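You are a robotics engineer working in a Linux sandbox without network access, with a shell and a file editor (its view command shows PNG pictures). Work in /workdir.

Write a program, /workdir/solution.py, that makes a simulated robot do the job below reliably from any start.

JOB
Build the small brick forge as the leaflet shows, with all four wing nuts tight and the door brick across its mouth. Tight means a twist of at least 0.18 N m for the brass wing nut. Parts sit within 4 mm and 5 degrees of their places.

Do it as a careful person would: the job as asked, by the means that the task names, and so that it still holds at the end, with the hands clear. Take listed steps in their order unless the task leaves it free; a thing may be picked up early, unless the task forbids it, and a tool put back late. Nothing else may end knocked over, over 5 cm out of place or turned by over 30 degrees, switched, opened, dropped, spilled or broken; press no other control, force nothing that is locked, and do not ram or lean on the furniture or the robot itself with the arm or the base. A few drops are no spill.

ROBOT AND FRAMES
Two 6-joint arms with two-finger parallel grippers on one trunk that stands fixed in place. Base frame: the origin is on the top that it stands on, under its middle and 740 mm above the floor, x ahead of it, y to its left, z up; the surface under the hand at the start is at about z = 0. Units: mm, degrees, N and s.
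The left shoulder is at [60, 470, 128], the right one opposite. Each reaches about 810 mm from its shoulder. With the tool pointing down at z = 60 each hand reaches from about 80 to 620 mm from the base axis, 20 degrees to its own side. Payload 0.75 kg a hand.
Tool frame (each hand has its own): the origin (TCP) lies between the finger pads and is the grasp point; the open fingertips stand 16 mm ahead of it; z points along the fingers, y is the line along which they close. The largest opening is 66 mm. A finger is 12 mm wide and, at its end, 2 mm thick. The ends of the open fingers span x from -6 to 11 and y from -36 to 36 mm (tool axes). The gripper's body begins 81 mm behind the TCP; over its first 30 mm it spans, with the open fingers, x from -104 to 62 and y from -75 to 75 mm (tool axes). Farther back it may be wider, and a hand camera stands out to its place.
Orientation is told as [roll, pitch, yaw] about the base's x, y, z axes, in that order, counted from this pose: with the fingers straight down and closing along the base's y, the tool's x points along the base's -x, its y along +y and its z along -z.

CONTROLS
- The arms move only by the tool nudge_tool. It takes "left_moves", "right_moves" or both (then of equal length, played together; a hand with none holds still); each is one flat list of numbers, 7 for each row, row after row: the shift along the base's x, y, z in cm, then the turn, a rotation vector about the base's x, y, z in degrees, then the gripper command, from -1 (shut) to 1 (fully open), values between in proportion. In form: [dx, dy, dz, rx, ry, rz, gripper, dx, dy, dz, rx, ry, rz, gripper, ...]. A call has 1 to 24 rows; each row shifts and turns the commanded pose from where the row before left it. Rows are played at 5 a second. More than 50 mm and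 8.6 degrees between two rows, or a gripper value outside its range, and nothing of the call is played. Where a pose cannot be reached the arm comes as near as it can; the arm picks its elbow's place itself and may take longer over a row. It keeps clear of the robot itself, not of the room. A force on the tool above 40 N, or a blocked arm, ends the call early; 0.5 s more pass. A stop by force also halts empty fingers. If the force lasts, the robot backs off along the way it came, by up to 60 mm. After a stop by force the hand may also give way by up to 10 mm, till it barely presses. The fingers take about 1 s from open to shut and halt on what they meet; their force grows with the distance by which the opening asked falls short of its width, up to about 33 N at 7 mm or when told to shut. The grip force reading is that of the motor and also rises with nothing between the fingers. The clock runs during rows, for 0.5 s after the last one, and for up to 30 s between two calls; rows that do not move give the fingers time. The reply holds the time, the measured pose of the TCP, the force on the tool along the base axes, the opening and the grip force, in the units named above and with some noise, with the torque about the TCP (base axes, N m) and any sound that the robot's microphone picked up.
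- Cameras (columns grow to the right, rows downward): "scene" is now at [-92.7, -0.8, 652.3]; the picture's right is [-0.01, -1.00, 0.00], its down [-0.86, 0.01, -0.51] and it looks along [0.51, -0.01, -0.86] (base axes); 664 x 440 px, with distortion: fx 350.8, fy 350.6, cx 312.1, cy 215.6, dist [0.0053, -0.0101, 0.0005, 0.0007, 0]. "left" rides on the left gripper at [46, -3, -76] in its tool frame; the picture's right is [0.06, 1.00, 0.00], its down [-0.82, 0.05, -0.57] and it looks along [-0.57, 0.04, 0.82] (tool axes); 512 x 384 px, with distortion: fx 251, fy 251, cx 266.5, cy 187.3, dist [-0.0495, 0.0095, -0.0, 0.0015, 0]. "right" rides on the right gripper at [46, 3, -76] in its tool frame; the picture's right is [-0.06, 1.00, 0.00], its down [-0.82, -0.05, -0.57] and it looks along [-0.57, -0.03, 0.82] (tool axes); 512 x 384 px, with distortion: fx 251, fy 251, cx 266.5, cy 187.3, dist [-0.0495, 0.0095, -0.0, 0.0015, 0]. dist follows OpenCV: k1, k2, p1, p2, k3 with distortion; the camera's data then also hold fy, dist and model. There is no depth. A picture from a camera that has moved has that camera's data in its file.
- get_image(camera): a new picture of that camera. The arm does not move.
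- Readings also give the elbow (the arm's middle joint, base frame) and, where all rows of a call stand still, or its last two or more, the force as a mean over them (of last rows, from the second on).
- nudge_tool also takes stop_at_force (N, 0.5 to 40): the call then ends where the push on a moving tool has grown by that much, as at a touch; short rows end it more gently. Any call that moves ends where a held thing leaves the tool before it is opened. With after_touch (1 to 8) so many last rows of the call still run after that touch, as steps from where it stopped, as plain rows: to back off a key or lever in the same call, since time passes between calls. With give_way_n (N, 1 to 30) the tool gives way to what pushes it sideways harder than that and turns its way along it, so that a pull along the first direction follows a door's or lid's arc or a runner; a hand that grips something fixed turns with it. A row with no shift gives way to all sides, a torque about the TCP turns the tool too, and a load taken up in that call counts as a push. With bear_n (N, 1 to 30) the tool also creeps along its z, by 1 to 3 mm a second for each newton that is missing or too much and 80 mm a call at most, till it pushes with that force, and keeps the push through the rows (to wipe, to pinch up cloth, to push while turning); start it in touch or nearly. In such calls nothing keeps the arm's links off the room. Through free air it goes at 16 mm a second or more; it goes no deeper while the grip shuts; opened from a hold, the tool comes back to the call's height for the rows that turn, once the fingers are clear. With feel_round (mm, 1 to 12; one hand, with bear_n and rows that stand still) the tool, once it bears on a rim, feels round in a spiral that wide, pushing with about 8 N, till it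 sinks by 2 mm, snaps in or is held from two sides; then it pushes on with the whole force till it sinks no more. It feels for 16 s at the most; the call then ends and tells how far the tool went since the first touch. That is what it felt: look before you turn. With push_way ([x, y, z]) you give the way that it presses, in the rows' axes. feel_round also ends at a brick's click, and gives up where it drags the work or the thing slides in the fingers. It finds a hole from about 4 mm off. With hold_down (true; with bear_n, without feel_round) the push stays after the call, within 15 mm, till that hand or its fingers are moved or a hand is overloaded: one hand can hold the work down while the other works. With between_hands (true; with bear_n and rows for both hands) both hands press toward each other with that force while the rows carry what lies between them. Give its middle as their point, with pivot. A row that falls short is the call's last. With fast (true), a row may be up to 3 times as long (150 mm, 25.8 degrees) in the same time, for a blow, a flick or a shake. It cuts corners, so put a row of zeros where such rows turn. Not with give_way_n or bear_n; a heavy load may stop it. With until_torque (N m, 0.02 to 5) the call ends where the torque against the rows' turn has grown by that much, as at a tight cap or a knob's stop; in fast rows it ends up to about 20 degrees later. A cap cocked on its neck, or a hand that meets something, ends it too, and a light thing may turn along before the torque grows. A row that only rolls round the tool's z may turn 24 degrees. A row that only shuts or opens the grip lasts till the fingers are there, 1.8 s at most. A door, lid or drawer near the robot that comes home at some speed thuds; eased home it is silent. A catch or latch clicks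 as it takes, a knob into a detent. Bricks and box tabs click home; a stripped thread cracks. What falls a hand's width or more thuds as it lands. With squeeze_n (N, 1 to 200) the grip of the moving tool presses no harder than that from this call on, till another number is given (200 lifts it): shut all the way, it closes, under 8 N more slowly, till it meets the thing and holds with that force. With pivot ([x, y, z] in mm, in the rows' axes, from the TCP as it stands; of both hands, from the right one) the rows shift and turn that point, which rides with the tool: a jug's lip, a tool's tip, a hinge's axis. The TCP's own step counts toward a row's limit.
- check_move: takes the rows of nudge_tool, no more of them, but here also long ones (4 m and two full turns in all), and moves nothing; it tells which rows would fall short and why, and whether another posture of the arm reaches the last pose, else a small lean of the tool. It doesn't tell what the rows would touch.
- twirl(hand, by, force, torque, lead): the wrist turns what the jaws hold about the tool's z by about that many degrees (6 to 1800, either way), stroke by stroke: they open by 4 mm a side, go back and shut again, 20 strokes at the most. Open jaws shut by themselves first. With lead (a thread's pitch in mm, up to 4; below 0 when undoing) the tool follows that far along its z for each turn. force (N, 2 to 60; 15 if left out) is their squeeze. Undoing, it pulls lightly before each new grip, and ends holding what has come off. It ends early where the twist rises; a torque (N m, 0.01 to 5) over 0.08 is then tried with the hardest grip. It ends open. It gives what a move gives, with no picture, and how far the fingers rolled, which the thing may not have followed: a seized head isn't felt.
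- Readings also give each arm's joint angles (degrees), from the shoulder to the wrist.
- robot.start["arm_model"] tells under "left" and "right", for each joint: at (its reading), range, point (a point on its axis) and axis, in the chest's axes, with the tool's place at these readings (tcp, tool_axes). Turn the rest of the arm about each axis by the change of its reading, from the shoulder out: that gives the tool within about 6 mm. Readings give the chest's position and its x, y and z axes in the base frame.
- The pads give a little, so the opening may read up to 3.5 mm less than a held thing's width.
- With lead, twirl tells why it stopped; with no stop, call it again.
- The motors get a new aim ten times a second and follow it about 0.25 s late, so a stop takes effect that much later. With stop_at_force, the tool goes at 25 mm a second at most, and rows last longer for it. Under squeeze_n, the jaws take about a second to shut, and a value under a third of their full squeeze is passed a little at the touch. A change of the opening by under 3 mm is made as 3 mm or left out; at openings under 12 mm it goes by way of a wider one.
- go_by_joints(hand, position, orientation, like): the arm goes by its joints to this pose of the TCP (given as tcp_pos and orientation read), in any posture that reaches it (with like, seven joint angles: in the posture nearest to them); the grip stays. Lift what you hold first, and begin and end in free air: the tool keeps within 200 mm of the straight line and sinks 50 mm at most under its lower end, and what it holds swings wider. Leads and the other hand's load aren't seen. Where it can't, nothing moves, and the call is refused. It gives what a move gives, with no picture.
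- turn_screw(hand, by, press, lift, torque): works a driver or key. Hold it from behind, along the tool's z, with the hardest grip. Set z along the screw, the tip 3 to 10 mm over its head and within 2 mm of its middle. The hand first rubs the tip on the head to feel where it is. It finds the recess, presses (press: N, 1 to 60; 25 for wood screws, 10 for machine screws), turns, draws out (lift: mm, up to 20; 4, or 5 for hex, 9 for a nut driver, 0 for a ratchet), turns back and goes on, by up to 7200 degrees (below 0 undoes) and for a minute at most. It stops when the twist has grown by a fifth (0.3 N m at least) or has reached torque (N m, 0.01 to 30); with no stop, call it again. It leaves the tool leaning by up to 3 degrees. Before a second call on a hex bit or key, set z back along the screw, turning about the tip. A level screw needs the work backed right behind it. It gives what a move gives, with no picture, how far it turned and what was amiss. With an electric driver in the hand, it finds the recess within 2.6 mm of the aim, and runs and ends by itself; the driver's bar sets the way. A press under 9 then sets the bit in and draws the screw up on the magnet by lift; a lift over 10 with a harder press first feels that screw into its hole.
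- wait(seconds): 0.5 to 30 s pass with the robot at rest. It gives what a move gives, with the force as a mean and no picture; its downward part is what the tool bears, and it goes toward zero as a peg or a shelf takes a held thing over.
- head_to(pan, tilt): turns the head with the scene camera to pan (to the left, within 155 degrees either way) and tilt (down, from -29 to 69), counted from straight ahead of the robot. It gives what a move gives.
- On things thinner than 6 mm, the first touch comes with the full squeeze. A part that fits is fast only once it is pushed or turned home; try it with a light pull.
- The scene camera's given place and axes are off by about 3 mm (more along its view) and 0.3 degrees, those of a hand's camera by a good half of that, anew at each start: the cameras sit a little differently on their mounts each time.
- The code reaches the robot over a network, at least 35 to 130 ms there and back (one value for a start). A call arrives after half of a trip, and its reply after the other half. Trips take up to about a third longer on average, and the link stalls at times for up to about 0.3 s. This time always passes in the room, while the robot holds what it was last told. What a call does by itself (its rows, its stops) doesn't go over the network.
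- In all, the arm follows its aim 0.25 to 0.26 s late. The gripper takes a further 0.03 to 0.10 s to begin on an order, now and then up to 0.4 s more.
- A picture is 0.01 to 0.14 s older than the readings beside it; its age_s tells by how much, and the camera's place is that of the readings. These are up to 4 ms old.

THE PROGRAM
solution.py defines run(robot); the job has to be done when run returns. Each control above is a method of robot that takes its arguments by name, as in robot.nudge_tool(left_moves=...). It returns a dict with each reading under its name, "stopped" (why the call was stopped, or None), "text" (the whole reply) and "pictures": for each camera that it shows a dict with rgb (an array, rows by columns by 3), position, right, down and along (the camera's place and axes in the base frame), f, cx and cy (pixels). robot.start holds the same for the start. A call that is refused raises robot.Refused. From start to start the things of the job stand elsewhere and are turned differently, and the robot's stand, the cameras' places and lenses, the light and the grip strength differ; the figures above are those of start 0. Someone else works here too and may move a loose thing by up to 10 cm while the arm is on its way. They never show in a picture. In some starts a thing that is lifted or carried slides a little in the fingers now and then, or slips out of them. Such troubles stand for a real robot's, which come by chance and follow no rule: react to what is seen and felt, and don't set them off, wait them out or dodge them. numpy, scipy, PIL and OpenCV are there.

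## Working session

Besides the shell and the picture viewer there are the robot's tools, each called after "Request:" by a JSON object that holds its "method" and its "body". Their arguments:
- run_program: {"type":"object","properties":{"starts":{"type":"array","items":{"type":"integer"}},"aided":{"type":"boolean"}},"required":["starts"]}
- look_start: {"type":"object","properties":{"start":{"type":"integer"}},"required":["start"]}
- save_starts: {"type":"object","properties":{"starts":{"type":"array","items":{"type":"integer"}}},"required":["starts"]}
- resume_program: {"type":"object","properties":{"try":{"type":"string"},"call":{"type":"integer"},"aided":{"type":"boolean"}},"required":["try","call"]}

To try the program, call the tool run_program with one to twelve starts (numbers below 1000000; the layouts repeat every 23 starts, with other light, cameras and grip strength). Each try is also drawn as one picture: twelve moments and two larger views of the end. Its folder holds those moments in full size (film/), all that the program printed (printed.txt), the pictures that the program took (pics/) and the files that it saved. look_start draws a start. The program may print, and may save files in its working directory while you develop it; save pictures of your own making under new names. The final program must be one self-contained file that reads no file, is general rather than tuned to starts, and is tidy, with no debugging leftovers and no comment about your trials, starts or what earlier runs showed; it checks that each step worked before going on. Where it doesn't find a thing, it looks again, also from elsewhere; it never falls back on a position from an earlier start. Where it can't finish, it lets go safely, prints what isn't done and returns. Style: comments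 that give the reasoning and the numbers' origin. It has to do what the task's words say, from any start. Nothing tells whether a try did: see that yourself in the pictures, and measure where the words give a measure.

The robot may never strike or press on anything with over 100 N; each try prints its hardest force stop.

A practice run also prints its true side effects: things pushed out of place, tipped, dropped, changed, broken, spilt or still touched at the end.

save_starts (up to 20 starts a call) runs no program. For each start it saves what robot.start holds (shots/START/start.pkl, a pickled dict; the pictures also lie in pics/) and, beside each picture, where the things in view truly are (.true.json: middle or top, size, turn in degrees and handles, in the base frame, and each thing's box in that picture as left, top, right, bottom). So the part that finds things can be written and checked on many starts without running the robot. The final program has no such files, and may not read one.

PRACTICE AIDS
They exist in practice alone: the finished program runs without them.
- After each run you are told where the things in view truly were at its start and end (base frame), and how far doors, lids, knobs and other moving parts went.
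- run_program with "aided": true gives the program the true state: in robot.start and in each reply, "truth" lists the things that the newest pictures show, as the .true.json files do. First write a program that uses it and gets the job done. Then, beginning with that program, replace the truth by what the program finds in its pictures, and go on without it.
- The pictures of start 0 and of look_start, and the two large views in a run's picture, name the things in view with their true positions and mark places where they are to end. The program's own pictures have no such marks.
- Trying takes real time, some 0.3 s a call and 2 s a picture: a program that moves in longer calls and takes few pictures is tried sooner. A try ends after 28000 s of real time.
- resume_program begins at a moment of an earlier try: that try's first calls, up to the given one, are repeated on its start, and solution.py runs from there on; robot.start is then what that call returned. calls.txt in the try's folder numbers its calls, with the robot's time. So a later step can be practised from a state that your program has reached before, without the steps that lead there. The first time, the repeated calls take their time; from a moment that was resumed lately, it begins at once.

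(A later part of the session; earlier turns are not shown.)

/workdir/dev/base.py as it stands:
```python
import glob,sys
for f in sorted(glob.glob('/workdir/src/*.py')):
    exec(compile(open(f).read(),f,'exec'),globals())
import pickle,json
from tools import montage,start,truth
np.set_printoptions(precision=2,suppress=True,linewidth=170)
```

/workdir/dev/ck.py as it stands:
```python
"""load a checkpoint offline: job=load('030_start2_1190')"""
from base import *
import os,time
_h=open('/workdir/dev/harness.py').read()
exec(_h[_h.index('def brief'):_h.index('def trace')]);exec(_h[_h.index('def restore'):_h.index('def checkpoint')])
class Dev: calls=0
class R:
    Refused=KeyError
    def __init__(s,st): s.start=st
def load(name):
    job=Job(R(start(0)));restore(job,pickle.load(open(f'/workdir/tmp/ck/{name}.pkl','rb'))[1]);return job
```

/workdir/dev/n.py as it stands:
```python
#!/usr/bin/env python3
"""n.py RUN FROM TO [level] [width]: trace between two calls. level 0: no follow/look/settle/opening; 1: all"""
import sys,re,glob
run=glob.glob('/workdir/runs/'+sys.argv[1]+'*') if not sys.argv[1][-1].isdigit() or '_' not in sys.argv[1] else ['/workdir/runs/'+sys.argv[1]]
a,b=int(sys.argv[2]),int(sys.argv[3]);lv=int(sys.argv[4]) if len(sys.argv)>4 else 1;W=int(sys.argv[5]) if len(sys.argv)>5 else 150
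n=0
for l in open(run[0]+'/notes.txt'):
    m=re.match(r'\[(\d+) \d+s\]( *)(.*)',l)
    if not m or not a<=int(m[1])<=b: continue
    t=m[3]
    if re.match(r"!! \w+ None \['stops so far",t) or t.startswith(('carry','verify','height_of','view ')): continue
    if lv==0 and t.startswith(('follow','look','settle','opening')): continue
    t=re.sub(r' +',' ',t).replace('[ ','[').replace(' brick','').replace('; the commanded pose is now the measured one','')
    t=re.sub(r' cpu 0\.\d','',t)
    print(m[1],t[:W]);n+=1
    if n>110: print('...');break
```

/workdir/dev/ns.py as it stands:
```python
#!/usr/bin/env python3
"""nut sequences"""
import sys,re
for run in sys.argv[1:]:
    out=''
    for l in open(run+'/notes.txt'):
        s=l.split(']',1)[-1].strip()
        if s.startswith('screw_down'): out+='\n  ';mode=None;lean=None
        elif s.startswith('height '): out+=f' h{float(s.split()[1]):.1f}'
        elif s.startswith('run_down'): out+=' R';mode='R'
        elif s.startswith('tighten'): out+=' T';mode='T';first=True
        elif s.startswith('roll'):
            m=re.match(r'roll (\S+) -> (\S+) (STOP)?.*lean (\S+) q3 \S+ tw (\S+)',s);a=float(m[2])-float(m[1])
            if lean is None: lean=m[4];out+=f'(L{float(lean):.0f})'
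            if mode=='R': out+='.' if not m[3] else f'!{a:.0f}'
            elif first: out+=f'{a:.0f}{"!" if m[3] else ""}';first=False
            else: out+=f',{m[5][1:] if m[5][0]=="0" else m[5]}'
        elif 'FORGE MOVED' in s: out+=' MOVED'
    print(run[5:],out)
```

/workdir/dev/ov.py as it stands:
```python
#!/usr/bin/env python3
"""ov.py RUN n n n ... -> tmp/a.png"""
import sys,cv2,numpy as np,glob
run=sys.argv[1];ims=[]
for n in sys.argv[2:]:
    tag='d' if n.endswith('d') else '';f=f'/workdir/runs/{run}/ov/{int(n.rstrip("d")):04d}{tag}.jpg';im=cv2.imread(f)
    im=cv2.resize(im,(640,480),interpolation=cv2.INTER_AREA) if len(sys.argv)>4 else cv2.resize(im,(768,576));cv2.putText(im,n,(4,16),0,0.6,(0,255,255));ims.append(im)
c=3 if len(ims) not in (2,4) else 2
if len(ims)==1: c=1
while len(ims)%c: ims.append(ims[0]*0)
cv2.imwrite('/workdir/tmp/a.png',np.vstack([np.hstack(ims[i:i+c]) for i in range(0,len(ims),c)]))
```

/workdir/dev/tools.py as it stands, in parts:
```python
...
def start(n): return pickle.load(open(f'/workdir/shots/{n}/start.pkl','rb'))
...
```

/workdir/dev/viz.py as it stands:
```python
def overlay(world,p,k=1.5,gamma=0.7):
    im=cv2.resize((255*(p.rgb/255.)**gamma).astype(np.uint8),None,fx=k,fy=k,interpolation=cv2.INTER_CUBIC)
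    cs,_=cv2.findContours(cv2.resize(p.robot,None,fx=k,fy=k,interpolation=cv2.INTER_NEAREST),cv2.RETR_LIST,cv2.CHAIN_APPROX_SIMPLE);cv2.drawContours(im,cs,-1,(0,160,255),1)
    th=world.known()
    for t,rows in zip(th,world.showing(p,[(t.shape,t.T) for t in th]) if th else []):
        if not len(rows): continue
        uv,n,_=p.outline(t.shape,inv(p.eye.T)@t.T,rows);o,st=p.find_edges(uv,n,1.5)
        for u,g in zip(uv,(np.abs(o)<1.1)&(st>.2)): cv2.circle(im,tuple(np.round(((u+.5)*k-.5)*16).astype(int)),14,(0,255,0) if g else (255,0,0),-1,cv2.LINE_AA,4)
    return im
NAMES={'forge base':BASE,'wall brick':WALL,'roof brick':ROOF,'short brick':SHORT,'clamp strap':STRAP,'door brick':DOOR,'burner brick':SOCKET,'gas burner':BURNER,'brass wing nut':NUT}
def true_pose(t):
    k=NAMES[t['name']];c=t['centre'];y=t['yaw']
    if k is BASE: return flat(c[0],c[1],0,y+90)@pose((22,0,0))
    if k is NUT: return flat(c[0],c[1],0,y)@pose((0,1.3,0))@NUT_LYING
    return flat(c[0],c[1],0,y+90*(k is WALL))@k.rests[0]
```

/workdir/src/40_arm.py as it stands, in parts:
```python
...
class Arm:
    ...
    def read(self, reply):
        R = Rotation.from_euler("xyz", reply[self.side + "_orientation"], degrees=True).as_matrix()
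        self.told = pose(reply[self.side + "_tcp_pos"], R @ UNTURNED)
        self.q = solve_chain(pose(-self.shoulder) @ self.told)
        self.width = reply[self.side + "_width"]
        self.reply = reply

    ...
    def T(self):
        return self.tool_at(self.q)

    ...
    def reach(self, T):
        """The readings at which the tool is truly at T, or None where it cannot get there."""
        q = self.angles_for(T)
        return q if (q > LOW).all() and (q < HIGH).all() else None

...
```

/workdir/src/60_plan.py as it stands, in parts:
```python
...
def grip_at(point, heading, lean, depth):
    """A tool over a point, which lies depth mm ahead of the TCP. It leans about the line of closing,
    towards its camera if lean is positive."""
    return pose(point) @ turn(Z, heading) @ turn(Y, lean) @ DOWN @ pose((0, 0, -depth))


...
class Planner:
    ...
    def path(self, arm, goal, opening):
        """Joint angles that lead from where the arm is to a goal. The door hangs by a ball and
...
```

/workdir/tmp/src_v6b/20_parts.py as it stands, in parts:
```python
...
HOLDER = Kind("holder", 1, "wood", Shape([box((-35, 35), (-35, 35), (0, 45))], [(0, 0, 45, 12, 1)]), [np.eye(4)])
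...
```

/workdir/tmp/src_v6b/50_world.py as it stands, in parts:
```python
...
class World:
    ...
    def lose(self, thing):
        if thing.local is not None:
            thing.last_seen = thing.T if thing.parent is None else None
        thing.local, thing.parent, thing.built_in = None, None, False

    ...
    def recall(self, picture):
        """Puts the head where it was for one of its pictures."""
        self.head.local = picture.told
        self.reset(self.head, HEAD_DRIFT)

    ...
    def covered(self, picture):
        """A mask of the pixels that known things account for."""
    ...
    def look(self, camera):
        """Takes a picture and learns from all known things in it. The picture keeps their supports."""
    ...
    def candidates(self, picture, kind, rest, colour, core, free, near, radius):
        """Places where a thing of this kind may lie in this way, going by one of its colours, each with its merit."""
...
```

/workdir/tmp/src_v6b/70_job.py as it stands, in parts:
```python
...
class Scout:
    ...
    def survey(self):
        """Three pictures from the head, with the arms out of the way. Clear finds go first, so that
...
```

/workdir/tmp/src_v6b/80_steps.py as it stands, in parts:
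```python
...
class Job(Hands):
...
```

```bash
cd /workdir; python3 dev/n.py 035_start153 802 880 0 170 | head -40; python3 dev/n.py 035_start140 630 670 9 170 | head -60
```

```text
804 route [10.705595135787473,Stop(right <[124.7 -329.1 16. ] y9 t136> o53 d0),Goal(<[184.8 -299.2 3.2] y49 t20> False),Stop(right <[178.5 -293.7 22.2] y-41 t132> o42 d3)] cp
804 grasp wing nut@[105.7 -332.1 8.3]/99 Stop(right <[124.7 -329.1 16. ] y9 t136> o53 d0)
815 place Goal(<[184.8 -299.2 3.2] y49 t20> False) Stop(right <[178.5 -293.7 22.2] y-41 t132> o42 d3)
821 inspect wing nut@[184.8 -299.2 3.2]/49
823 found [('wing nut@[183.6 -300.6 0. ]/-131', 0.93)]
824 route [0.0,Stop(right <[183.6 -300.6 24. ] y-41 t180> o53 d0),Goal(<[286.9 -146.7 139.1] y58 t0> True),Stop(right <[287. -146.7 163.1] y148 t180> o42 d0)]
824 grasp wing nut@[183.6 -300.6 0. ]/-131 Stop(right <[183.6 -300.6 24. ] y-41 t180> o53 d0)
835 place Goal(<[286.9 -146.7 139.1] y58 t0> True) Stop(right <[287. -146.7 163.1] y148 t180> o42 d0)
838 start_thread right . 8.91068268777417
846 screw_down wing nut@[286.9 -146.7 147. ]/13
848 height 7.07 wing nut@[286.6 -146.6 146.1]/13 [([315.0, -91.0, 74.0], -92.0), ([390.0, -35.0, 148.0], -71.0), ([288.0, -31.0, 148.0], 14.0)]
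848 run_down right wing nut@[286.6 -146.6 146.1]/13 [[-0.56 -0.83 0. ]
851 roll -137 -> 89.6 tips [-50.5 -59. 154.8] [-50.4 -60.7 153.4] lean 0.3 q3 94 tw 0.08 w 16.6 17.3
855 roll -129 -> 89.7 tips [-50.5 -58.3 153.2] [-48.8 -60.2 150.5] lean 0.5 q3 94 tw -0.01 w 17.3 15.4
859 roll -129 -> 89.8 tips [-51.6 -58.1 151.3] [-49.1 -59.6 149.8] lean 0.6 q3 94 tw 0.03 w 17.3 17.0
863 roll -129 -> 89.5 tips [-52.2 -57.7 148.7] [-49.9 -59.9 147.7] lean 0.6 q3 95 tw 0.04 w 17.0 17.3
867 roll -129 -> 89.3 tips [-52.5 -57.6 147.8] [-49.6 -59.4 147.4] lean 0.6 q3 95 tw 0.08 w 17.3 16.6
871 roll -130 -> 89.7 tips [-53. -57.3 149.1] [-50.3 -58.6 147.1] lean 0.6 q3 95 tw 0.02 w 17.0 17.0
875 roll -129 -> 89.1 tips [-53.4 -57.5 147.5] [-50.2 -59.2 146.4] lean 0.6 q3 95 tw 0.07 w 17.0 17.3
878 height 2.98 wing nut@[286.5 -146.8 142.1]/-178 [([315.0, -91.0, 74.0], -92.0), ([390.0, -35.0, 148.0], -71.0), ([288.0, -31.0, 148.0], 14.0)]
878 run_down right wing nut@[286.5 -146.8 142.1]/-178 [[-0.56 -0.83 0. ]
630 follow 3 42 lag [0.2 -0.4 0.3] at [459.8 -168.2 75.3] q3 86 F [-0.1, -1.0, 2.4] w 65.8
631 look right corr [0. 0. -0.5] 0.0 base:0.59 burner:0.74
631 found [('wing nut@[483.8 -173.1 0. ]/11', 0.92)]
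632 look scene base:0.97 roof b:0.99 roof b:0.91 strap:0.87 door b:0.98 strap:0.97 burner:0.86 short :0.89 wall b:0.86 wall b:0.81 short :0.65 wall b:0.81 wall b:0.85 burner:
632 route [4.01715141167319,Stop(right <[484.7 -177.9 23. ] y101 t156> o53 d0),Goal(<[449.9 1.3 139. ] y-19 t0> True),Stop(right <[448.3 -3.3 162. ] y71 t156> o42 d0)]
632 grasp wing nut@[483.8 -173.1 0. ]/11 Stop(right <[484.7 -177.9 23. ] y101 t156> o53 d0)
633 follow 1 42 lag [-0.7 1.1 -1.3] at [485.4 -178.9 74.3] q3 77 F [-9.0, -4.6, -0.3] w 52.9
634 look right corr [0.2 0.1 0.4] 0.0 burner:1.00 wing n:0.97(0.5,0.3)
635 follow 3 14 lag [0.5 -0.6 0.1] at [483.7 -177.4 44.9] q3 80 F [0.1, 0.7, 3.3] w 52.9
636 look right corr [-0. -0. -0.1] 0.0 wing n:0.95
637 follow 1 14 lag [0.6 1.1 1.7] at [483.4 -178.8 31.2] q3 81 F [-4.1, -2.3, 1.7] w 52.9
637 settle [0.6 1.1 1.7 -0.1 -0.4 0.1] -> [0.61 1.05 1.74 -0.15 -0.44 0.13] 0 calls
638 follow 1 10 contact lag [0.5 -1. -0.8] at [483.5 -176.7 25.8] q3 81 F [0.1, 0.0, 3.0] w 52.9
639 settle [0.5 -1. -2.8 0.2 -0.1 -0. ] -> [-0.62 -0.35 -0.54 0.37 0.39 0.21] 1 calls
640 opening (0,) 31.8 33.5
641 follow 3 14 lag [-0. -0.5 0. ] at [484.3 -177.5 52.8] q3 80 F [1.5, 1.0, -5.9] w 31.8
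642 look right corr [-0. -0. 0.] 0.0 wing n*:0.95(1.7,1.2)
642 place Goal(<[449.9 1.3 139. ] y-19 t0> True) Stop(right <[448.3 -3.3 162. ] y71 t156> o42 d0)
643 follow 3 30 lag [1.9 -1.9 -1.2] at [446.6 -1.8 183.4] q3 38 F [-9.9, -12.0, -5.6] w 31.8
644 look right corr [1.2 -0.7 0. ] 0.2 base:0.74 roof b:0.93 strap:0.96 roof b:0.87 strap:0.95 wall b:0.92 wall b:0.84 short :1.00 short :0.36 wing n*:0.94(0.5,0.8)
644 start_thread right . 8.950701771808582
644 TROUBLE the wing nut's thread does not take
644 recover
646 route [3.454910270567159,Stop(right <[447.8 -2.4 183.5] y71 t157> o0 d0),Goal(<[449.9 1.3 139. ] y-19 t0> True),Stop(right <[448.2 -3.6 161.8] y70 t158> o42 d0)]
646 place Goal(<[449.9 1.3 139. ] y-19 t0> True) Stop(right <[448.2 -3.6 161.8] y70 t158> o42 d0)
647 follow 1 30 lag [-2.4 1.6 -0.1] at [450.6 -5.2 182.8] q3 37 F [-0.5, 0.6, 1.5] w 31.8
648 look right corr [0.3 -0. -0.1] 0.0 base:0.79 roof b:0.93 strap:0.96 roof b:0.89 strap:0.88 wall b:0.77 short :1.00 wall b:0.72 short :0.50 wing n*:0.93(0.1,0.9)
648 start_thread right . 8.950783826454426
648 TROUBLE the wing nut's thread does not take
648 recover
650 route [4.17309724147404,Stop(right <[451.1 -5.6 182.3] y70 t158> o0 d0),Goal(<[467. -86.2 0. ] y14 t0> False),Stop(right <[468.5 -91.2 22.7] y104 t157> o42 d0)] cpu 1.2
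650 place Goal(<[467. -86.2 0. ] y14 t0> False) Stop(right <[468.5 -91.2 22.7] y104 t157> o42 d0)
651 follow 5 30 lag [0.2 0.9 -0.2] at [468.2 -92.2 43. ] q3 66 F [1.3, 0.4, 2.7] w 31.8
652 follow 2 9 lag [-1. 0.2 -0.2] at [469.5 -91.4 24.9] q3 66 F [1.6, 0.4, 3.9] w 31.8
653 follow 1 9.0 contact lag [-0.1 -0.2 -2.3] at [469.1 -91.6 24.1] q3 66 F [-8.1, -5.2, 2.8] w 31.8
654 opening (42,) 41.8 0.0
655 follow 4 14 lag [-0.1 0.7 1.9] at [469.5 -93.9 63.7] q3 63 F [3.5, 1.9, -5.0] w 41.8
656 look scene base:0.97 roof b:0.98 roof b:0.92 strap:0.85 door b:0.98 strap:0.97 burner:0.86 short :0.89 wall b:0.91 wall b:0.86 burner:0.91 short :0.74 wall b:0.81 wall b:
656 route [3.8910194712071213,Stop(right <[468.2 -90.9 23. ] y-76 t156> o53 d0),Goal(<[449.9 1.3 139.1] y-19 t0> True),Stop(right <[448.3 -3.3 162. ] y-109 t156> o42 d0)]
656 grasp wing nut@[467. -86.2 0. ]/14 Stop(right <[468.2 -90.9 23. ] y-76 t156> o53 d0)
658 follow 1 42 lag [-1.5 0.8 0.3] at [469.6 -91.7 72.7] q3 65 F [13.2, 9.5, -1.9] w 52.9
659 look right corr [-0.9 0.5 -0.4] 0.2 base:0.44 wall b:0.93 wall b:0.81 roof b:0.81 wing n:0.80 roof b:0.81 door b:0.95 strap:1.00 wing n:0.97
660 follow 3 14 lag [0.7 -1.1 -1.2] at [467.5 -90.2 46.1] q3 67 F [0.0, 0.2, 4.3] w 52.9
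661 look right corr [0. -0. -0.2] 0.0 base:0.41 wall b:0.93 wall b:0.97 door b:0.88 roof b:1.00 wing n:0.97
662 follow 2 14 lag [1.2 0.1 -0.4] at [467. -91.3 33.4] q3 68 F [0.6, 1.1, 3.9] w 52.9
662 settle [1.2 0.1 -0.4 0. 0.1 0.1] -> [1.18 0.06 -0.42 0.03 0.14 0.13] 0 calls
663 follow 1 10 contact lag [-1.2 -1.5 -1.3] at [469.4 -89.8 26.2] q3 67 F [-7.7, -6.3, 1.2] w 52.9
664 settle [-1.2 -1.5 -3.3 -0.1 0.1 -0.2] -> [-0.53 -0.74 -0.54 -0.03 0.06 -0.14] 1 calls
665 opening (0,) 31.8 32.7
666 follow 3 14 lag [-0.3 -0.4 0.9] at [469. -90.1 52.6] q3 65 F [1.3, 2.3, -4.9] w 31.8
667 look right corr [0.1 -0. -0. ] 0.0 base:0.19 wall b:0.91 wall b:0.96 burner:0.52 roof b:0.82 wing n*:0.96(0.5,1.1)
667 place Goal(<[449.8 1.3 139.1] y-19 t0> True) Stop(right <[448.3 -3.3 162. ] y-109 t156> o42 d0)
668 follow 5 30 lag [4.1 -2.8 0.2] at [444.6 0.1 182.9] q3 41 F [-9.5, -10.4, -4.1] w 31.8
669 look right corr [0.3 -0.1 0.7] 0.0 roof b:0.83 base:0.72 roof b:0.95 strap:0.81 strap:0.92 door b:0.92 wing n:0.92 wall b:0.63 wall b:0.64 wall b:0.85 wing n*:0.96(0.1,0.
669 start_thread right . 8.949868018018975
670 follow 1 12 lag [-1.2 0.5 3.4] at [449.6 -3.5 170.7] q3 45 F [13.5, 15.3, 2.8] w 31.8
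```

```bash
cd /workdir; python3 dev/ns.py runs/035* | cut -c1-220; python3 dev/n.py 035_start146 163 176 9 170;  python3 dev/n.py 035_start149 30 42 9 170
```

```text
035_start139 
   h7.4 R(L5).... h5.3 R....... h2.3 R..!80 h1.2 T22!,.27,.37,.34,.34,.39,.45 h1.5
   h6.9 R(L0)....... h3.0 R....!195 h0.6 T35!,.13,.28,.54 h0.9
   h7.2 R(L0)....... h3.0 R....!198 h0.5 T28!,.16,.25,.32,.34,.42,.46 h0.9
   h7.5 R(L0)....... h3.1 R....!198 h0.5 T37!,.2,.36,.45 h0.8
035_start140 
   h7.1 R(L1). h7.1 R....... h3.3 R....!102 h0.9 T26!,.23,.35,.38,.46 h1.1
   h7.3 R(L0)....... h3.8 R.....!122 h0.8 T24!,.32,.37,.42,.41 h1.0
   h7.7 R(L20)....... h4.5 R!54 h3.4 T200 h3.2 R....!174 h0.8 T36!,.39,.49 h1.0
   h7.3 R(L0)....... h3.1 R..... h0.4 R!142 h0.5 T29!,.2,.36,.43 h0.8
035_start141 
   h6.7 R(L1)....... h2.8 R....!195 h0.1 T27!,.29,.35,.38,.48 h0.4
   h7.5 R(L1). h7.2 R....... h3.1 R h3.0 R....!106 h0.9 T24!,.24,.39,.42,.43 h0.9
   h7.5 R(L0)....... h3.7 R.....!127 h0.3 T32!,.22,.25,.39,.41 h0.5
   h7.5 R(L0)....... h3.4 R.....!53 h0.9 T26!,.32,.42 h0.9
035_start142  MOVED MOVED
   h7.2 R(L1)....... h3.1 R....!182 h0.9 T29!,.12,.3,.28,.32,.43,.45 h1.2
   h6.9 R(L0)....... h2.9 R....!190 h0.6 T35!,.13,.33,.4,.38 h0.8
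   h7.6 R(L0)....... h3.6 R.....!76 h1.0 T28!,.16,.22,.34,.36,.41,.47 h1.1
   h7.2 R(L0)....... h2.7 R....!195 h0.5 T33!,.14,.24,.42 h1.2
035_start143  MOVED
   h7.1 R(L0)....... h3.8 R.....!132 h0.6 T28!,.2,.28,.3,.35,.38,.41,.44,.48 h0.8
   h7.3 R(L1). h7.3 R. h6.3 R. h5.8 R....... h2.2 R..!163 h0.9 T34!,.11,.15,.39,.41 h1.2
   h7.2 R(L0)....... h3.5 R.....!125 h0.5 T32!,.21,.27,.33,.32,.43 h0.6
   h7.3 R(L0)....... h3.4 R....!191 h1.0 T28!,.18,.3,.39,.4 h1.1
035_start144  MOVED MOVED MOVED
   h7.4 R(L2). h7.0 R....... h3.2 R....!148 h0.8 T55!,.23,.43 h0.7
   h6.8 R(L0)....... h2.9 R....!203 h0.8 T29!,.24,.33,.41,.39 h0.9
   h7.6 R(L0)....... h2.9 R..... h0.3 R!57 h0.9 T35!,.1,.21,.54 h0.9
   h7.1 R(L0)....... h3.2 R.....!53 h0.8 T31!,.26,.36,.5 h1.2
035_start146  MOVED
   h7.0 R(L0)....... h3.5 R.....!137 h0.5 T31!,.25,.32,.36,.38,.42,.47 h0.9
   h7.6 R(L9)....... h3.7 R.....!154 h0.7 T38!,.3,.31,.41,.48 h1.6
   h7.0 R(L0)....... h3.4 R.....!134 h0.5 T31!,.16,.24,.36,.43,.43 h0.6
   h7.4 R(L1)....... h3.7 R.....!70 h0.8 T29!,.32,.46 h1.1
035_start149 
   h6.7 R(L3). h6.3 R....... h2.3 R.... h0.3 R!135 h0.7 T25!,.36,.35,.4,.44 h1.1
   h7.4 R(L6)....... h3.7 R.....!77 h0.9 T22!,.26,.36,.39,.41,.45 h1.3
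   h7.4 R(L0)....... h3.9 R.....!137 h0.6 T30!,.3,.3,.38,.44 h1.1
   h7.2 R(L0)......!196 h2.6 T199 h2.4 R.... h0.9 R!200 h0.9 T26!,.24,.35,.37,.43 h1.4
035_start151  MOVED MOVED MOVED MOVED MOVED
   h6.9 R(L1)....... h2.5 R.... h0.6 R!175 h0.3 T28!,.26,.31,.38,.38,.42 h0.7
   h7.1 R(L0)....... h2.9 R....!182 h0.5 T26!,.22,.32,.39,.39,.4,.48 h1.3
   h6.8 R(L0)....... h3.2 R.....!142 h-0.3 T31!,.14,.3,.37,.39,.37,.45 h0.0
   h7.3 R(L1)....... h3.1 R....!190 h0.8 T28!,.28,.38,.4,.41 h1.0 MOVED
035_start153 
   h7.3 R(L3)....... h3.8 R.....!91 h0.9 T28!,.23,.29,.31,.38,.42,.45 h1.5
   h7.5 R(L0)....... h3.3 R....!204 h0.7 T30!,.19,.3,.38,.44 h0.7
   h7.2 R(L0)....... h3.3 R....!201 h0.9 T26!,.33,.39,.41 h0.9
   h7.1 R(L0)....... h3.0 R....!197 h0.6 T28!,.2,.3,.44 h0.9
035_start157  MOVED MOVED MOVED
   h7.1 R(L1)....... h3.1 R....!180 h0.9 T26!,.26,.28,.36,.38,.42 h1.3
   h7.0 R(L0)....... h3.2 R. h3.0 R...!195 h1.1 T30!,.23,.36,.45,.47 h1.4
   h7.1 R(L0)....... h3.1 R....!198 h0.9 T26!,.27,.32,.37,.38,.49 h1.1
   h7.1 R(L0)....... h2.7 R....!191 h0.3 T27!,.25,.4,.54 h0.7 MOVED MOVED MOVED MOVED
035_start160 
   h7.4 R(L5). h6.8 R....... h2.7 R....!124 h0.5 T25!,.23,.26,.31,.37,.38,.44 h0.8
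   h7.6 R(L0)....... h3.6 R.....!63 h0.7 T26!,.33,.45 h0.9
   h6.9 R(L0)....... h3.0 R....!194 h0.7 T23!,.28,.37,.41,.45,.49 h0.9
   h7.0 R(L0)....... h3.0 R....!196 h0.7 T27!,.29,.34,.37,.48 h1.1
163 follow 5 42 lag [2.1 0.8 -2.6] at [579.4 388.1 77.1] q3 99 F [1.5, -0.1, 3.7] w 56.2
164 look left corr [0.2 0.9 0.6] 0.1 burner:0.65(0.7,0.3) short :1.00(0.9,0.0)
165 follow 2 14 lag [-0.9 -1.5 -1. ] at [582.8 389.6 55.5] q3 100 F [2.1, 0.1, 4.2] w 56.2
166 settle [-0.9 -1.5 -1. -0.1 0.1 -0.2] -> [0.46 0.81 -0.6 0.37 -0.27 0.36] 1 calls
167 follow 3 10 contact lag [-1.9 1.4 -3.2] at [583.9 386.8 29.7] q3 101 F [2.2, 1.3, 14.1] w 56.2
169 settle [-2. 1.4 -5.2 0.3 0.3 -0.4] -> [-1.71 1.25 -5.67 0.48 0.42 -0.64] 2 calls
169 TROUBLE the fingers do not get down round the short
169 recover
171 follow 2 14 lag [4.4 -1.6 15.2] at [579.4 388.4 38.9] q3 101 F [3.9, -1.7, -5.5] w 56.2
173 look scene base:0.99 roof b:0.96 burner:1.00 roof b:0.96 wall b:0.85 door b:1.00 wall b:0.95 strap:0.84 strap:0.93 short :1.00 wall b:0.97 wall b:1.00
173 route [6.553239651230874,Stop(left <[582. 388.1 24.5] y155 t145> o43 d0),Goal(<[507.2 403.5 16. ] y120 t0> False),Stop(left <[509.5 399.5 24.6] y-60 t145> o45 d0)] cpu 4.
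173 grasp short@[586.1 386.2 16. ]/-25 Stop(left <[582. 388.1 24.5] y155 t145> o43 d0)
175 follow 2 42 lag [4.2 -1. 3.7] at [577.8 389.1 70.8] q3 102 F [3.7, -0.3, -4.3] w 43.3
176 look left corr [-0.4 -0.3 -0.6] 0.1 burner:0.60(0.1,1.4) short :1.00
30 look right corr [0. 0. 0.3] 0.0 wing n:0.88
31 follow 1 14 lag [0.9 -1.5 0.8] at [521.3 -70.2 26.4] q3 46 F [3.2, 3.0, 3.8] w 53.0
32 settle [0.9 -1.5 0.8 -0.2 0.2 0.1] -> [0.61 0.71 -0.76 0.39 0.24 0.16] 1 calls
33 follow 1 10 contact lag [0.6 1. 0.8] at [522.2 -72.2 21.8] q3 47 F [0.6, 1.3, 3.6] w 53.0
36 settle [0.6 1. -0.1 0.2 0. 0.1] -> [-0.1 -0.5 0.3 -0.08 0.3 -0.17] 3 calls
37 follow 1 6 contact lag [-0.4 -0.6 -6. ] at [522.6 -70.7 22.7] q3 47 F [-10.7, -10.1, -0.5] w 53.0
37 TROUBLE the fingers do not get down round the wing nut
37 recover
40 follow 1 14 lag [-0.6 -1.1 -6. ] at [523.3 -69.4 36.7] q3 46 F [5.1, 4.4, -6.0] w 53.0
41 look scene base:0.95 roof b:0.97 roof b:0.98 wall b:1.00 wall b:0.98 wall b:0.97 wall b:1.00 door b:0.92 strap:0.97 strap:0.97 short :0.98 short :1.00 burner:0.94
41 put_aside wing nut@[513.5 -73.3 8.3]/100
41 grasp wing nut@[513.5 -73.3 8.3]/100 Stop(right <[522.2 -71.7 17.2] y-170 t168> o53 d0)
42 follow 1 42 lag [0.5 -0.9 -5.8] at [521.7 -70.9 73. ] q3 40 F [-2.7, -1.4, -3.8] w 53.0
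```

```bash
cd /workdir; python3 dev/n.py 035_start146 158 163 9 200; python3 dev/ov.py 035_start146 164 173
```

```text
158 follow 4 14 lag [0.2 0.5 -4.2] at [317.7 3.2 147.1] q3 54 F [0.9, -0.4, -5.5] w 45.1
158 check_place left wall@[333.1 2.3 86. ]/180 <[-0. -59. 86.] y-180 t0>
159 look left corr [-0. -0.1 0. ] 0.0 burner:0.95 base:0.94 roof b:0.98 wall b:0.49 wall b:0.35 short :0.65 wall b:0.91(0.6,0.0)
160 CHECKPOINT step 5 call 160
160 step 5
161 look scene base:1.00 roof b:0.94 burner:1.00 wall b:0.81 strap:0.84 strap:0.93 burner:1.00 roof b:0.97 wall b:0.94 wall b:1.00 wall b:0.96 short :0.62
161 route [5.197499031873205,Stop(left <[581.5 388.9 24.5] y-25 t145> o56 d0),Goal(<[532.9 408.2 16. ] y82 t0> False),Stop(left <[532.3 403.7 24.6] y82 t145> o45 d0)] cpu 2.4
161 grasp short@[585.7 387. 16. ]/-25 Stop(left <[581.5 388.9 24.5] y-25 t145> o56 d0)
163 follow 5 42 lag [2.1 0.8 -2.6] at [579.4 388.1 77.1] q3 99 F [1.5, -0.1, 3.7] w 56.2
```

View /workdir/tmp/a.png

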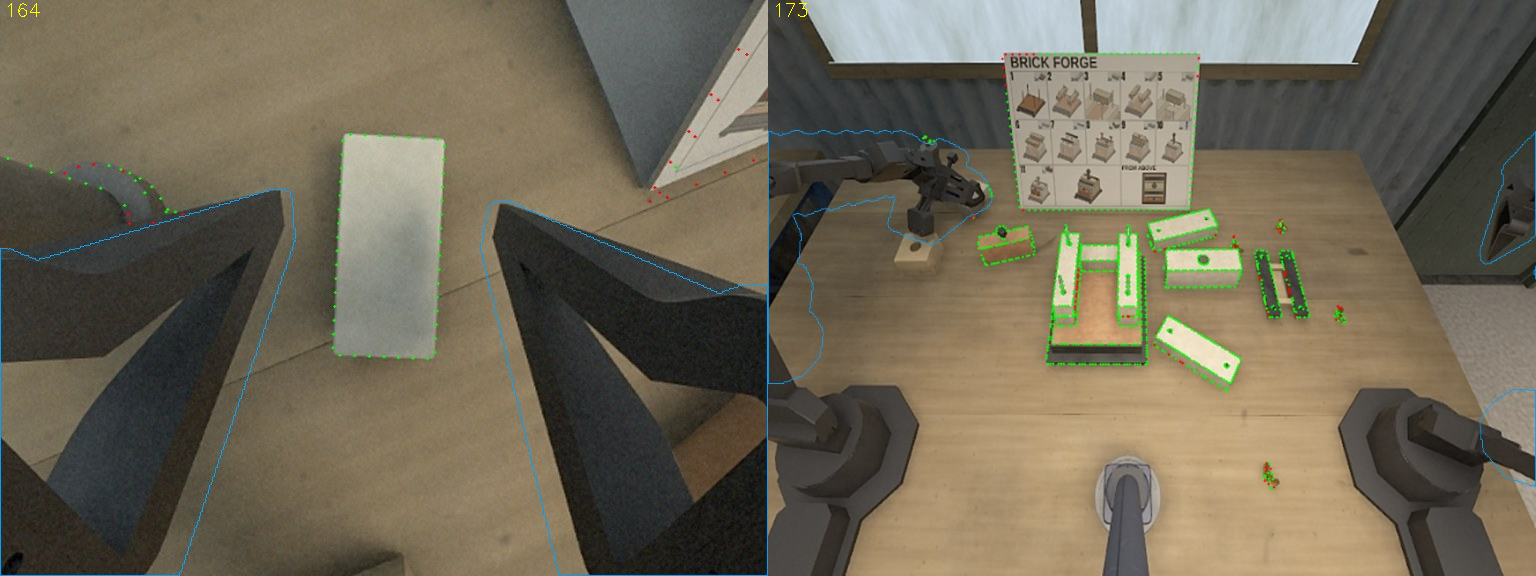

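```bash
cd /workdir; for r in runs/03[25]_*; do echo "$r $(grep -o "holder@\[[^]]*\]/[-0-9]*', [0-9.]*" $r/notes.txt | head -3 | tr '\n' ' ') | $(grep -o "'burner@\[[^]]*\]" $r/notes.txt | head -1)"; done
```

```text
runs/032_start115 holder@[377.  360.1  -0. ]/-90', 0.76 holder@[377.  360.1  -0. ]/-90',   | 'burner@[205.  312.2   0. ]
runs/032_start117 holder@[428.7 472.   -0. ]/-88', 0.74 holder@[428.7 472.   -0. ]/-88',   | 'burner@[442.5 413.5   0. ]
runs/032_start122 holder@[424.2 412.5   0. ]/-179', 0.67 holder@[424.2 412.5   0. ]/-179',   | 'burner@[466.3 148.5   0. ]
runs/032_start124 holder@[425.3 318.6  -0. ]/2', 0.82 holder@[425.3 318.6  -0. ]/2',   | 'burner@[142. 366.   0.]
runs/032_start125 holder@[427.7 417.   -0. ]/89', 0.83 holder@[427.7 417.   -0. ]/89',   | 'burner@[468.9 485.3   0. ]
runs/032_start127 holder@[427.1 311.5  -0. ]/2', 0.84 holder@[427.1 311.5  -0. ]/2',   | 'burner@[360.7 365.6   0. ]
runs/032_start129 holder@[424.9 414.6   0. ]/1', 0.83 holder@[424.9 414.6   0. ]/1',   | 'burner@[516.9 496.    0. ]
runs/032_start131 holder@[431.9 314.   -0. ]/-179', 0.78 holder@[431.9 314.   -0. ]/-179',   | 'burner@[347.8 319.4   0. ]
runs/032_start132 holder@[432.5 312.4   0. ]/-92', 0.65 holder@[432.5 312.4   0. ]/-92',   | 'burner@[454.5 240.5  -0. ]
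runs/032_start133 holder@[433.4 314.1  -0. ]/-179', 0.63 holder@[433.4 314.1  -0. ]/-179',   | 'burner@[468.3  11.7   0. ]
runs/032_start135 holder@[428.  318.3  -0. ]/-178', 0.84 holder@[428.  318.3  -0. ]/-178',   | 'burner@[487.5 218.4   0. ]
runs/032_start136 holder@[426.2 318.6  -0. ]/-176', 0.63 holder@[426.2 318.6  -0. ]/-176',   | 'burner@[637.3 252.7   0. ]
runs/035_start139 holder@[430.2 308.   -0. ]/-90', 0.8 holder@[430.2 308.   -0. ]/-90',   | 'burner@[424.6 123.    0. ]
runs/035_start140 holder@[427.  467.3  -0. ]/-174', 0.71 holder@[427.  467.3  -0. ]/-174',   | 'burner@[439.6 406.5   0. ]
runs/035_start141 holder@[425.7 417.6  -0. ]/179', 0.64 holder@[425.7 417.6  -0. ]/179',   | 'burner@[280.1 231.1   0. ]
runs/035_start142 holder@[426.1 319.7   0. ]/-178', 0.63 holder@[426.1 319.7   0. ]/-178',   | 'burner@[560.5 291.3   0. ]
runs/035_start143 holder@[431.8 420.5   0. ]/-90', 0.75 holder@[431.8 420.5   0. ]/-90',   | 'burner@[374.8 290.7   0. ]
runs/035_start144 holder@[426.1 369.2  -0. ]/1', 0.81 holder@[426.1 369.2  -0. ]/1',   | 'burner@[417.6 281.2   0. ]
runs/035_start146  | 'burner@[623.9 463.3   0. ]
runs/035_start149 holder@[426.7 416.4  -0. ]/90', 0.77 holder@[426.7 416.4  -0. ]/90',   | 'burner@[406.8 185.7   0. ]
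runs/035_start151  | 'burner@[454.1 285.    0. ]
runs/035_start153 holder@[430.2 320.1  -0. ]/-1', 0.79 holder@[430.2 320.1  -0. ]/-1',   | 'burner@[635.9 284.5  -0. ]
runs/035_start157 holder@[427.3 313.9  -0. ]/93', 0.63 holder@[427.3 313.9  -0. ]/93',   | 'burner@[405.  137.4   0. ]
runs/035_start160 holder@[423.  322.4  -0. ]/1', 0.82 holder@[423.  322.4  -0. ]/1',   | 'burner@[486.9 151.    0. ]
```

```bash
cd /workdir; head -12 runs/035_start146/calls.txt | tr '\n' ';'; ls runs/035_start146/pics | sort -n | head -14 | tr '\n' ' '; cat dev/t_detect.py | head -50; cat dev/tools.py | head -40
```

```text
1 2.2 s nudge_tool;2 4.2 s nudge_tool;3 5.6 s head_to;4 5.7 s get_image;5 7.5 s head_to;6 7.6 s get_image;7 9.1 s head_to;8 9.2 s get_image;9 20.1 s nudge_tool;10 20.2 s get_image;11 23.5 s nudge_tool;12 23.6 s get_image;000_left.json 000_left.png 000_right.json 000_right.png 000_scene.json 000_scene.png 005_scene.json 005_scene.png 007_scene.json 007_scene.png 009_scene.json 009_scene.png 012_left.json 012_left.png from base import *
exec(open('viz.py').read())
import time
class R:
    def __init__(s,st): s.start=st
    def get_image(s,camera): return {'pictures':s.pics}
ims=[]
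for n in map(int,sys.argv[1:]):
    r=R(start(n));r.pics=r.start['pictures'];w=World(r);t0=time.time()
    p=w.take('scene');w.detect(p,[BASE,LEAFLET])
    for _ in range(2): w.detect(p,[k for k in KINDS if k is not NUT])
    w.spot_nuts(p);dt=time.time()-t0
    tr=[(NAMES[t['name']],true_pose(t)) for t in truth(n)];out=[]
    for t in w.known():
        if t.kind in(LEAFLET,HOLDER,NUT): continue
        d=min([norm(T[:2,3]-t.T[:2,3]) for k,T in tr if k is t.kind]+[999])
        if d>12 or (t.kind is BASE and gap(t.T,tr[[k for k,_ in tr].index(BASE)][1])[1]>3): out.append(('WRONG',t.kind.name,t.T[:2,3].round().tolist(),round(t.merit,2)))
    print(n,round(dt,1),'missing',[(k.name,k.count-len(w.known(k))) for k in KINDS if len(w.known(k))<k.count],out,'min',[(t.kind.name[:6],round(float(t.merit),2)) for t in w.known() if getattr(t,'merit',1)<0.7])
    ims.append(overlay(w,p,1))
montage(ims[:9],3,'../tmp/a.png')
import json,pickle,cv2,numpy as np
from scipy.spatial.transform import Rotation as Rot
np.set_printoptions(precision=2,suppress=True,linewidth=170)
class Cam:
    def __init__(s,d):
        s.p=np.array(d['position'],float)
        R=np.array([d['right'],d['down'],d['along']],float).T
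        u,_,v=np.linalg.svd(R); s.R=u@v
        s.K=np.array([[d['f'],0,d['cx']],[0,d['fy'],d['cy']],[0,0,1.]]); s.dist=np.array(d['dist'],float)
        s.rgb=d.get('rgb')
    def proj(s,P):
        P=np.atleast_2d(np.array(P,float)); Q=(P-s.p)@s.R
        return cv2.projectPoints(Q,np.zeros(3),np.zeros(3),s.K,s.dist)[0][:,0]
    def ray(s,uv):
        uv=np.atleast_2d(np.array(uv,float))
        n=cv2.undistortPoints(uv[:,None],s.K,s.dist)[:,0]
        return np.c_[n,np.ones(len(n))]@s.R.T
    def onz(s,uv,z):
        r=s.ray(uv); return s.p+r*((z-s.p[2])/r[:,2])[:,None]
def load(path):
    d=json.load(open(path+'.json')); d['rgb']=cv2.imread(path+'.png')[:,:,::-1].copy(); return Cam(d)
def start(n): return pickle.load(open(f'/workdir/shots/{n}/start.pkl','rb'))
def truth(n):
    seen={}
    for c in ['scene','left','right']:
        for t in json.load(open(f'/workdir/shots/{n}/pics/000_{c}.true.json'))['things']: seen[(t['name'],tuple(t['centre']))]=t
    return list(seen.values())
def montage(ims,cols,path,scale=1):
    ims=[cv2.resize(i,None,fx=scale,fy=scale,interpolation=cv2.INTER_CUBIC) if scale!=1 else i for i in ims]
    H=max(i.shape[0] for i in ims);W=max(i.shape[1] for i in ims)
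    rows=(len(ims)+cols-1)//cols
    out=np.zeros((rows*H,cols*W,3),np.uint8)
    for k,i in enumerate(ims): out[k//cols*H:k//cols*H+i.shape[0],k%cols*W:k%cols*W+i.shape[1]]=i
    cv2.imwrite(path,out[:,:,::-1])
```

```bash
cd /workdir; cat > dev/replay.py <<'E'
"""a robot that replays the pictures of a run"""
from ck import *
exec(open('/workdir/dev/viz.py').read())
def pictures(run):
    f=open(f'/workdir/runs/{run}/pics.pkl','rb');meta=[]
    while True:
        try: meta.append(pickle.load(f)[:4])
        except EOFError: break
    files=sorted((x for x in glob.glob(f'/workdir/runs/{run}/pics/*.png') if not os.path.basename(x).startswith('000')),key=lambda x:int(os.path.basename(x).split('_')[0]))
    assert len(files)==len(meta),(len(files),len(meta))
    return [(c,cam,m,tr,fn) for (c,cam,m,tr),fn in zip(meta,files)]
def data(p): return {'pictures':{p[1]:dict(p[2],rgb=cv2.imread(p[4])[:,:,::-1].copy())}}
class Replay(R):
    def get_image(s,camera): s.cur=s.queue.pop(0);assert s.cur[1]==camera;return data(s.cur)
    def head_to(s,**k): pass
E
cat > dev/t_holder.py <<'E'
from replay import *
for run in sys.argv[1:]:
    run=os.path.basename(run);r=Replay(start(0));r.queue=pictures(run)[:3];job=Job(r);w=job.world
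    for a in w.arms:
        s=1 if a.side=='left' else -1;a.q=a.reach(grip_at((230,s*540,270),180+25*s,0,0))
    job.park=lambda a:0;ps=[];look=w.look
    w.look=lambda c:(ps.append(look(c)),ps[-1])[1]
    job.survey();h=[t for t in w.things if t.kind is HOLDER][0];was=h.local is not None and (h.T[:2,3].round(),round(h.merit,2));w.lose(h);out=[]
    for p in ps:
        w.recall(p);free=(w.covered(p)|p.robot)==0
        c=sorted(w.candidates(p,HOLDER,HOLDER.rests[0],'wood',HOLDER.core,free,np.array((300,0)),800),key=lambda o:-o[0])
        out.append([(round(float(m),2),*T[:2,3].round().astype(int).tolist()) for m,_,T in c[:3]])
    print(run,was,out,flush=True)
E
cd dev; time python3 t_holder.py ../runs/035_start146 ../runs/035_start151 ../runs/035_start141 ../runs/035_start142 ../runs/035_start157 ../runs/032_start133
```

```text
035_start146 False [[(0.49, 424, 466), (0.24, 431, 464), (0.23, 421, 460)], [(-0.07, 140, 184), (-0.13, 144, -121), (-0.19, 20, -267)], [(0.49, 426, 468), (0.38, 424, 466), (0.22, 425, 473)]]
035_start151 False [[(0.52, 429, 362), (0.33, 431, 366), (0.04, 73, 196)], [(-0.05, 220, -352), (-0.07, 136, -5), (-0.08, 129, 83)], [(0.54, 430, 363), (0.19, 435, 361), (0.12, 460, 361)]]
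035_start141 (array([427., 417.]), np.float64(0.62)) [[(0.58, 424, 415), (0.51, 426, 417), (0.37, 427, 419)], [(0.55, 428, 417), (0.25, 462, 448), (0.18, 429, 444)], [(0.62, 426, 417), (0.51, 428, 416), (0.34, 431, 421)]]
035_start142 (array([423., 319.]), np.float64(0.7)) [[(0.6, 422, 318), (0.58, 428, 322), (0.43, 431, 323)], [(0.69, 423, 319), (0.44, 427, 321), (0.34, 426, 325)], [(0.6, 425, 319), (0.52, 422, 321), (0.33, 417, 319)]]
035_start157 False [[(0.6, 427, 316), (0.55, 431, 318), (0.5, 429, 313)], [(0.55, 429, 314), (0.24, 431, 319), (0.22, 436, 315)], [(0.59, 426, 316), (0.55, 427, 313), (0.52, 428, 319)]]
032_start133 (array([432., 316.]), np.float64(0.63)) [[(0.64, 432, 317), (0.38, 427, 320), (0.28, 438, 322)], [(0.64, 434, 314), (0.36, 430, 318), (0.26, 446, 316)], [(0.64, 432, 316), (0.37, 436, 321), (0.35, 435, 311)]]
real	1m2.335s
user	1m3.888s
sys	0m2.271s
```

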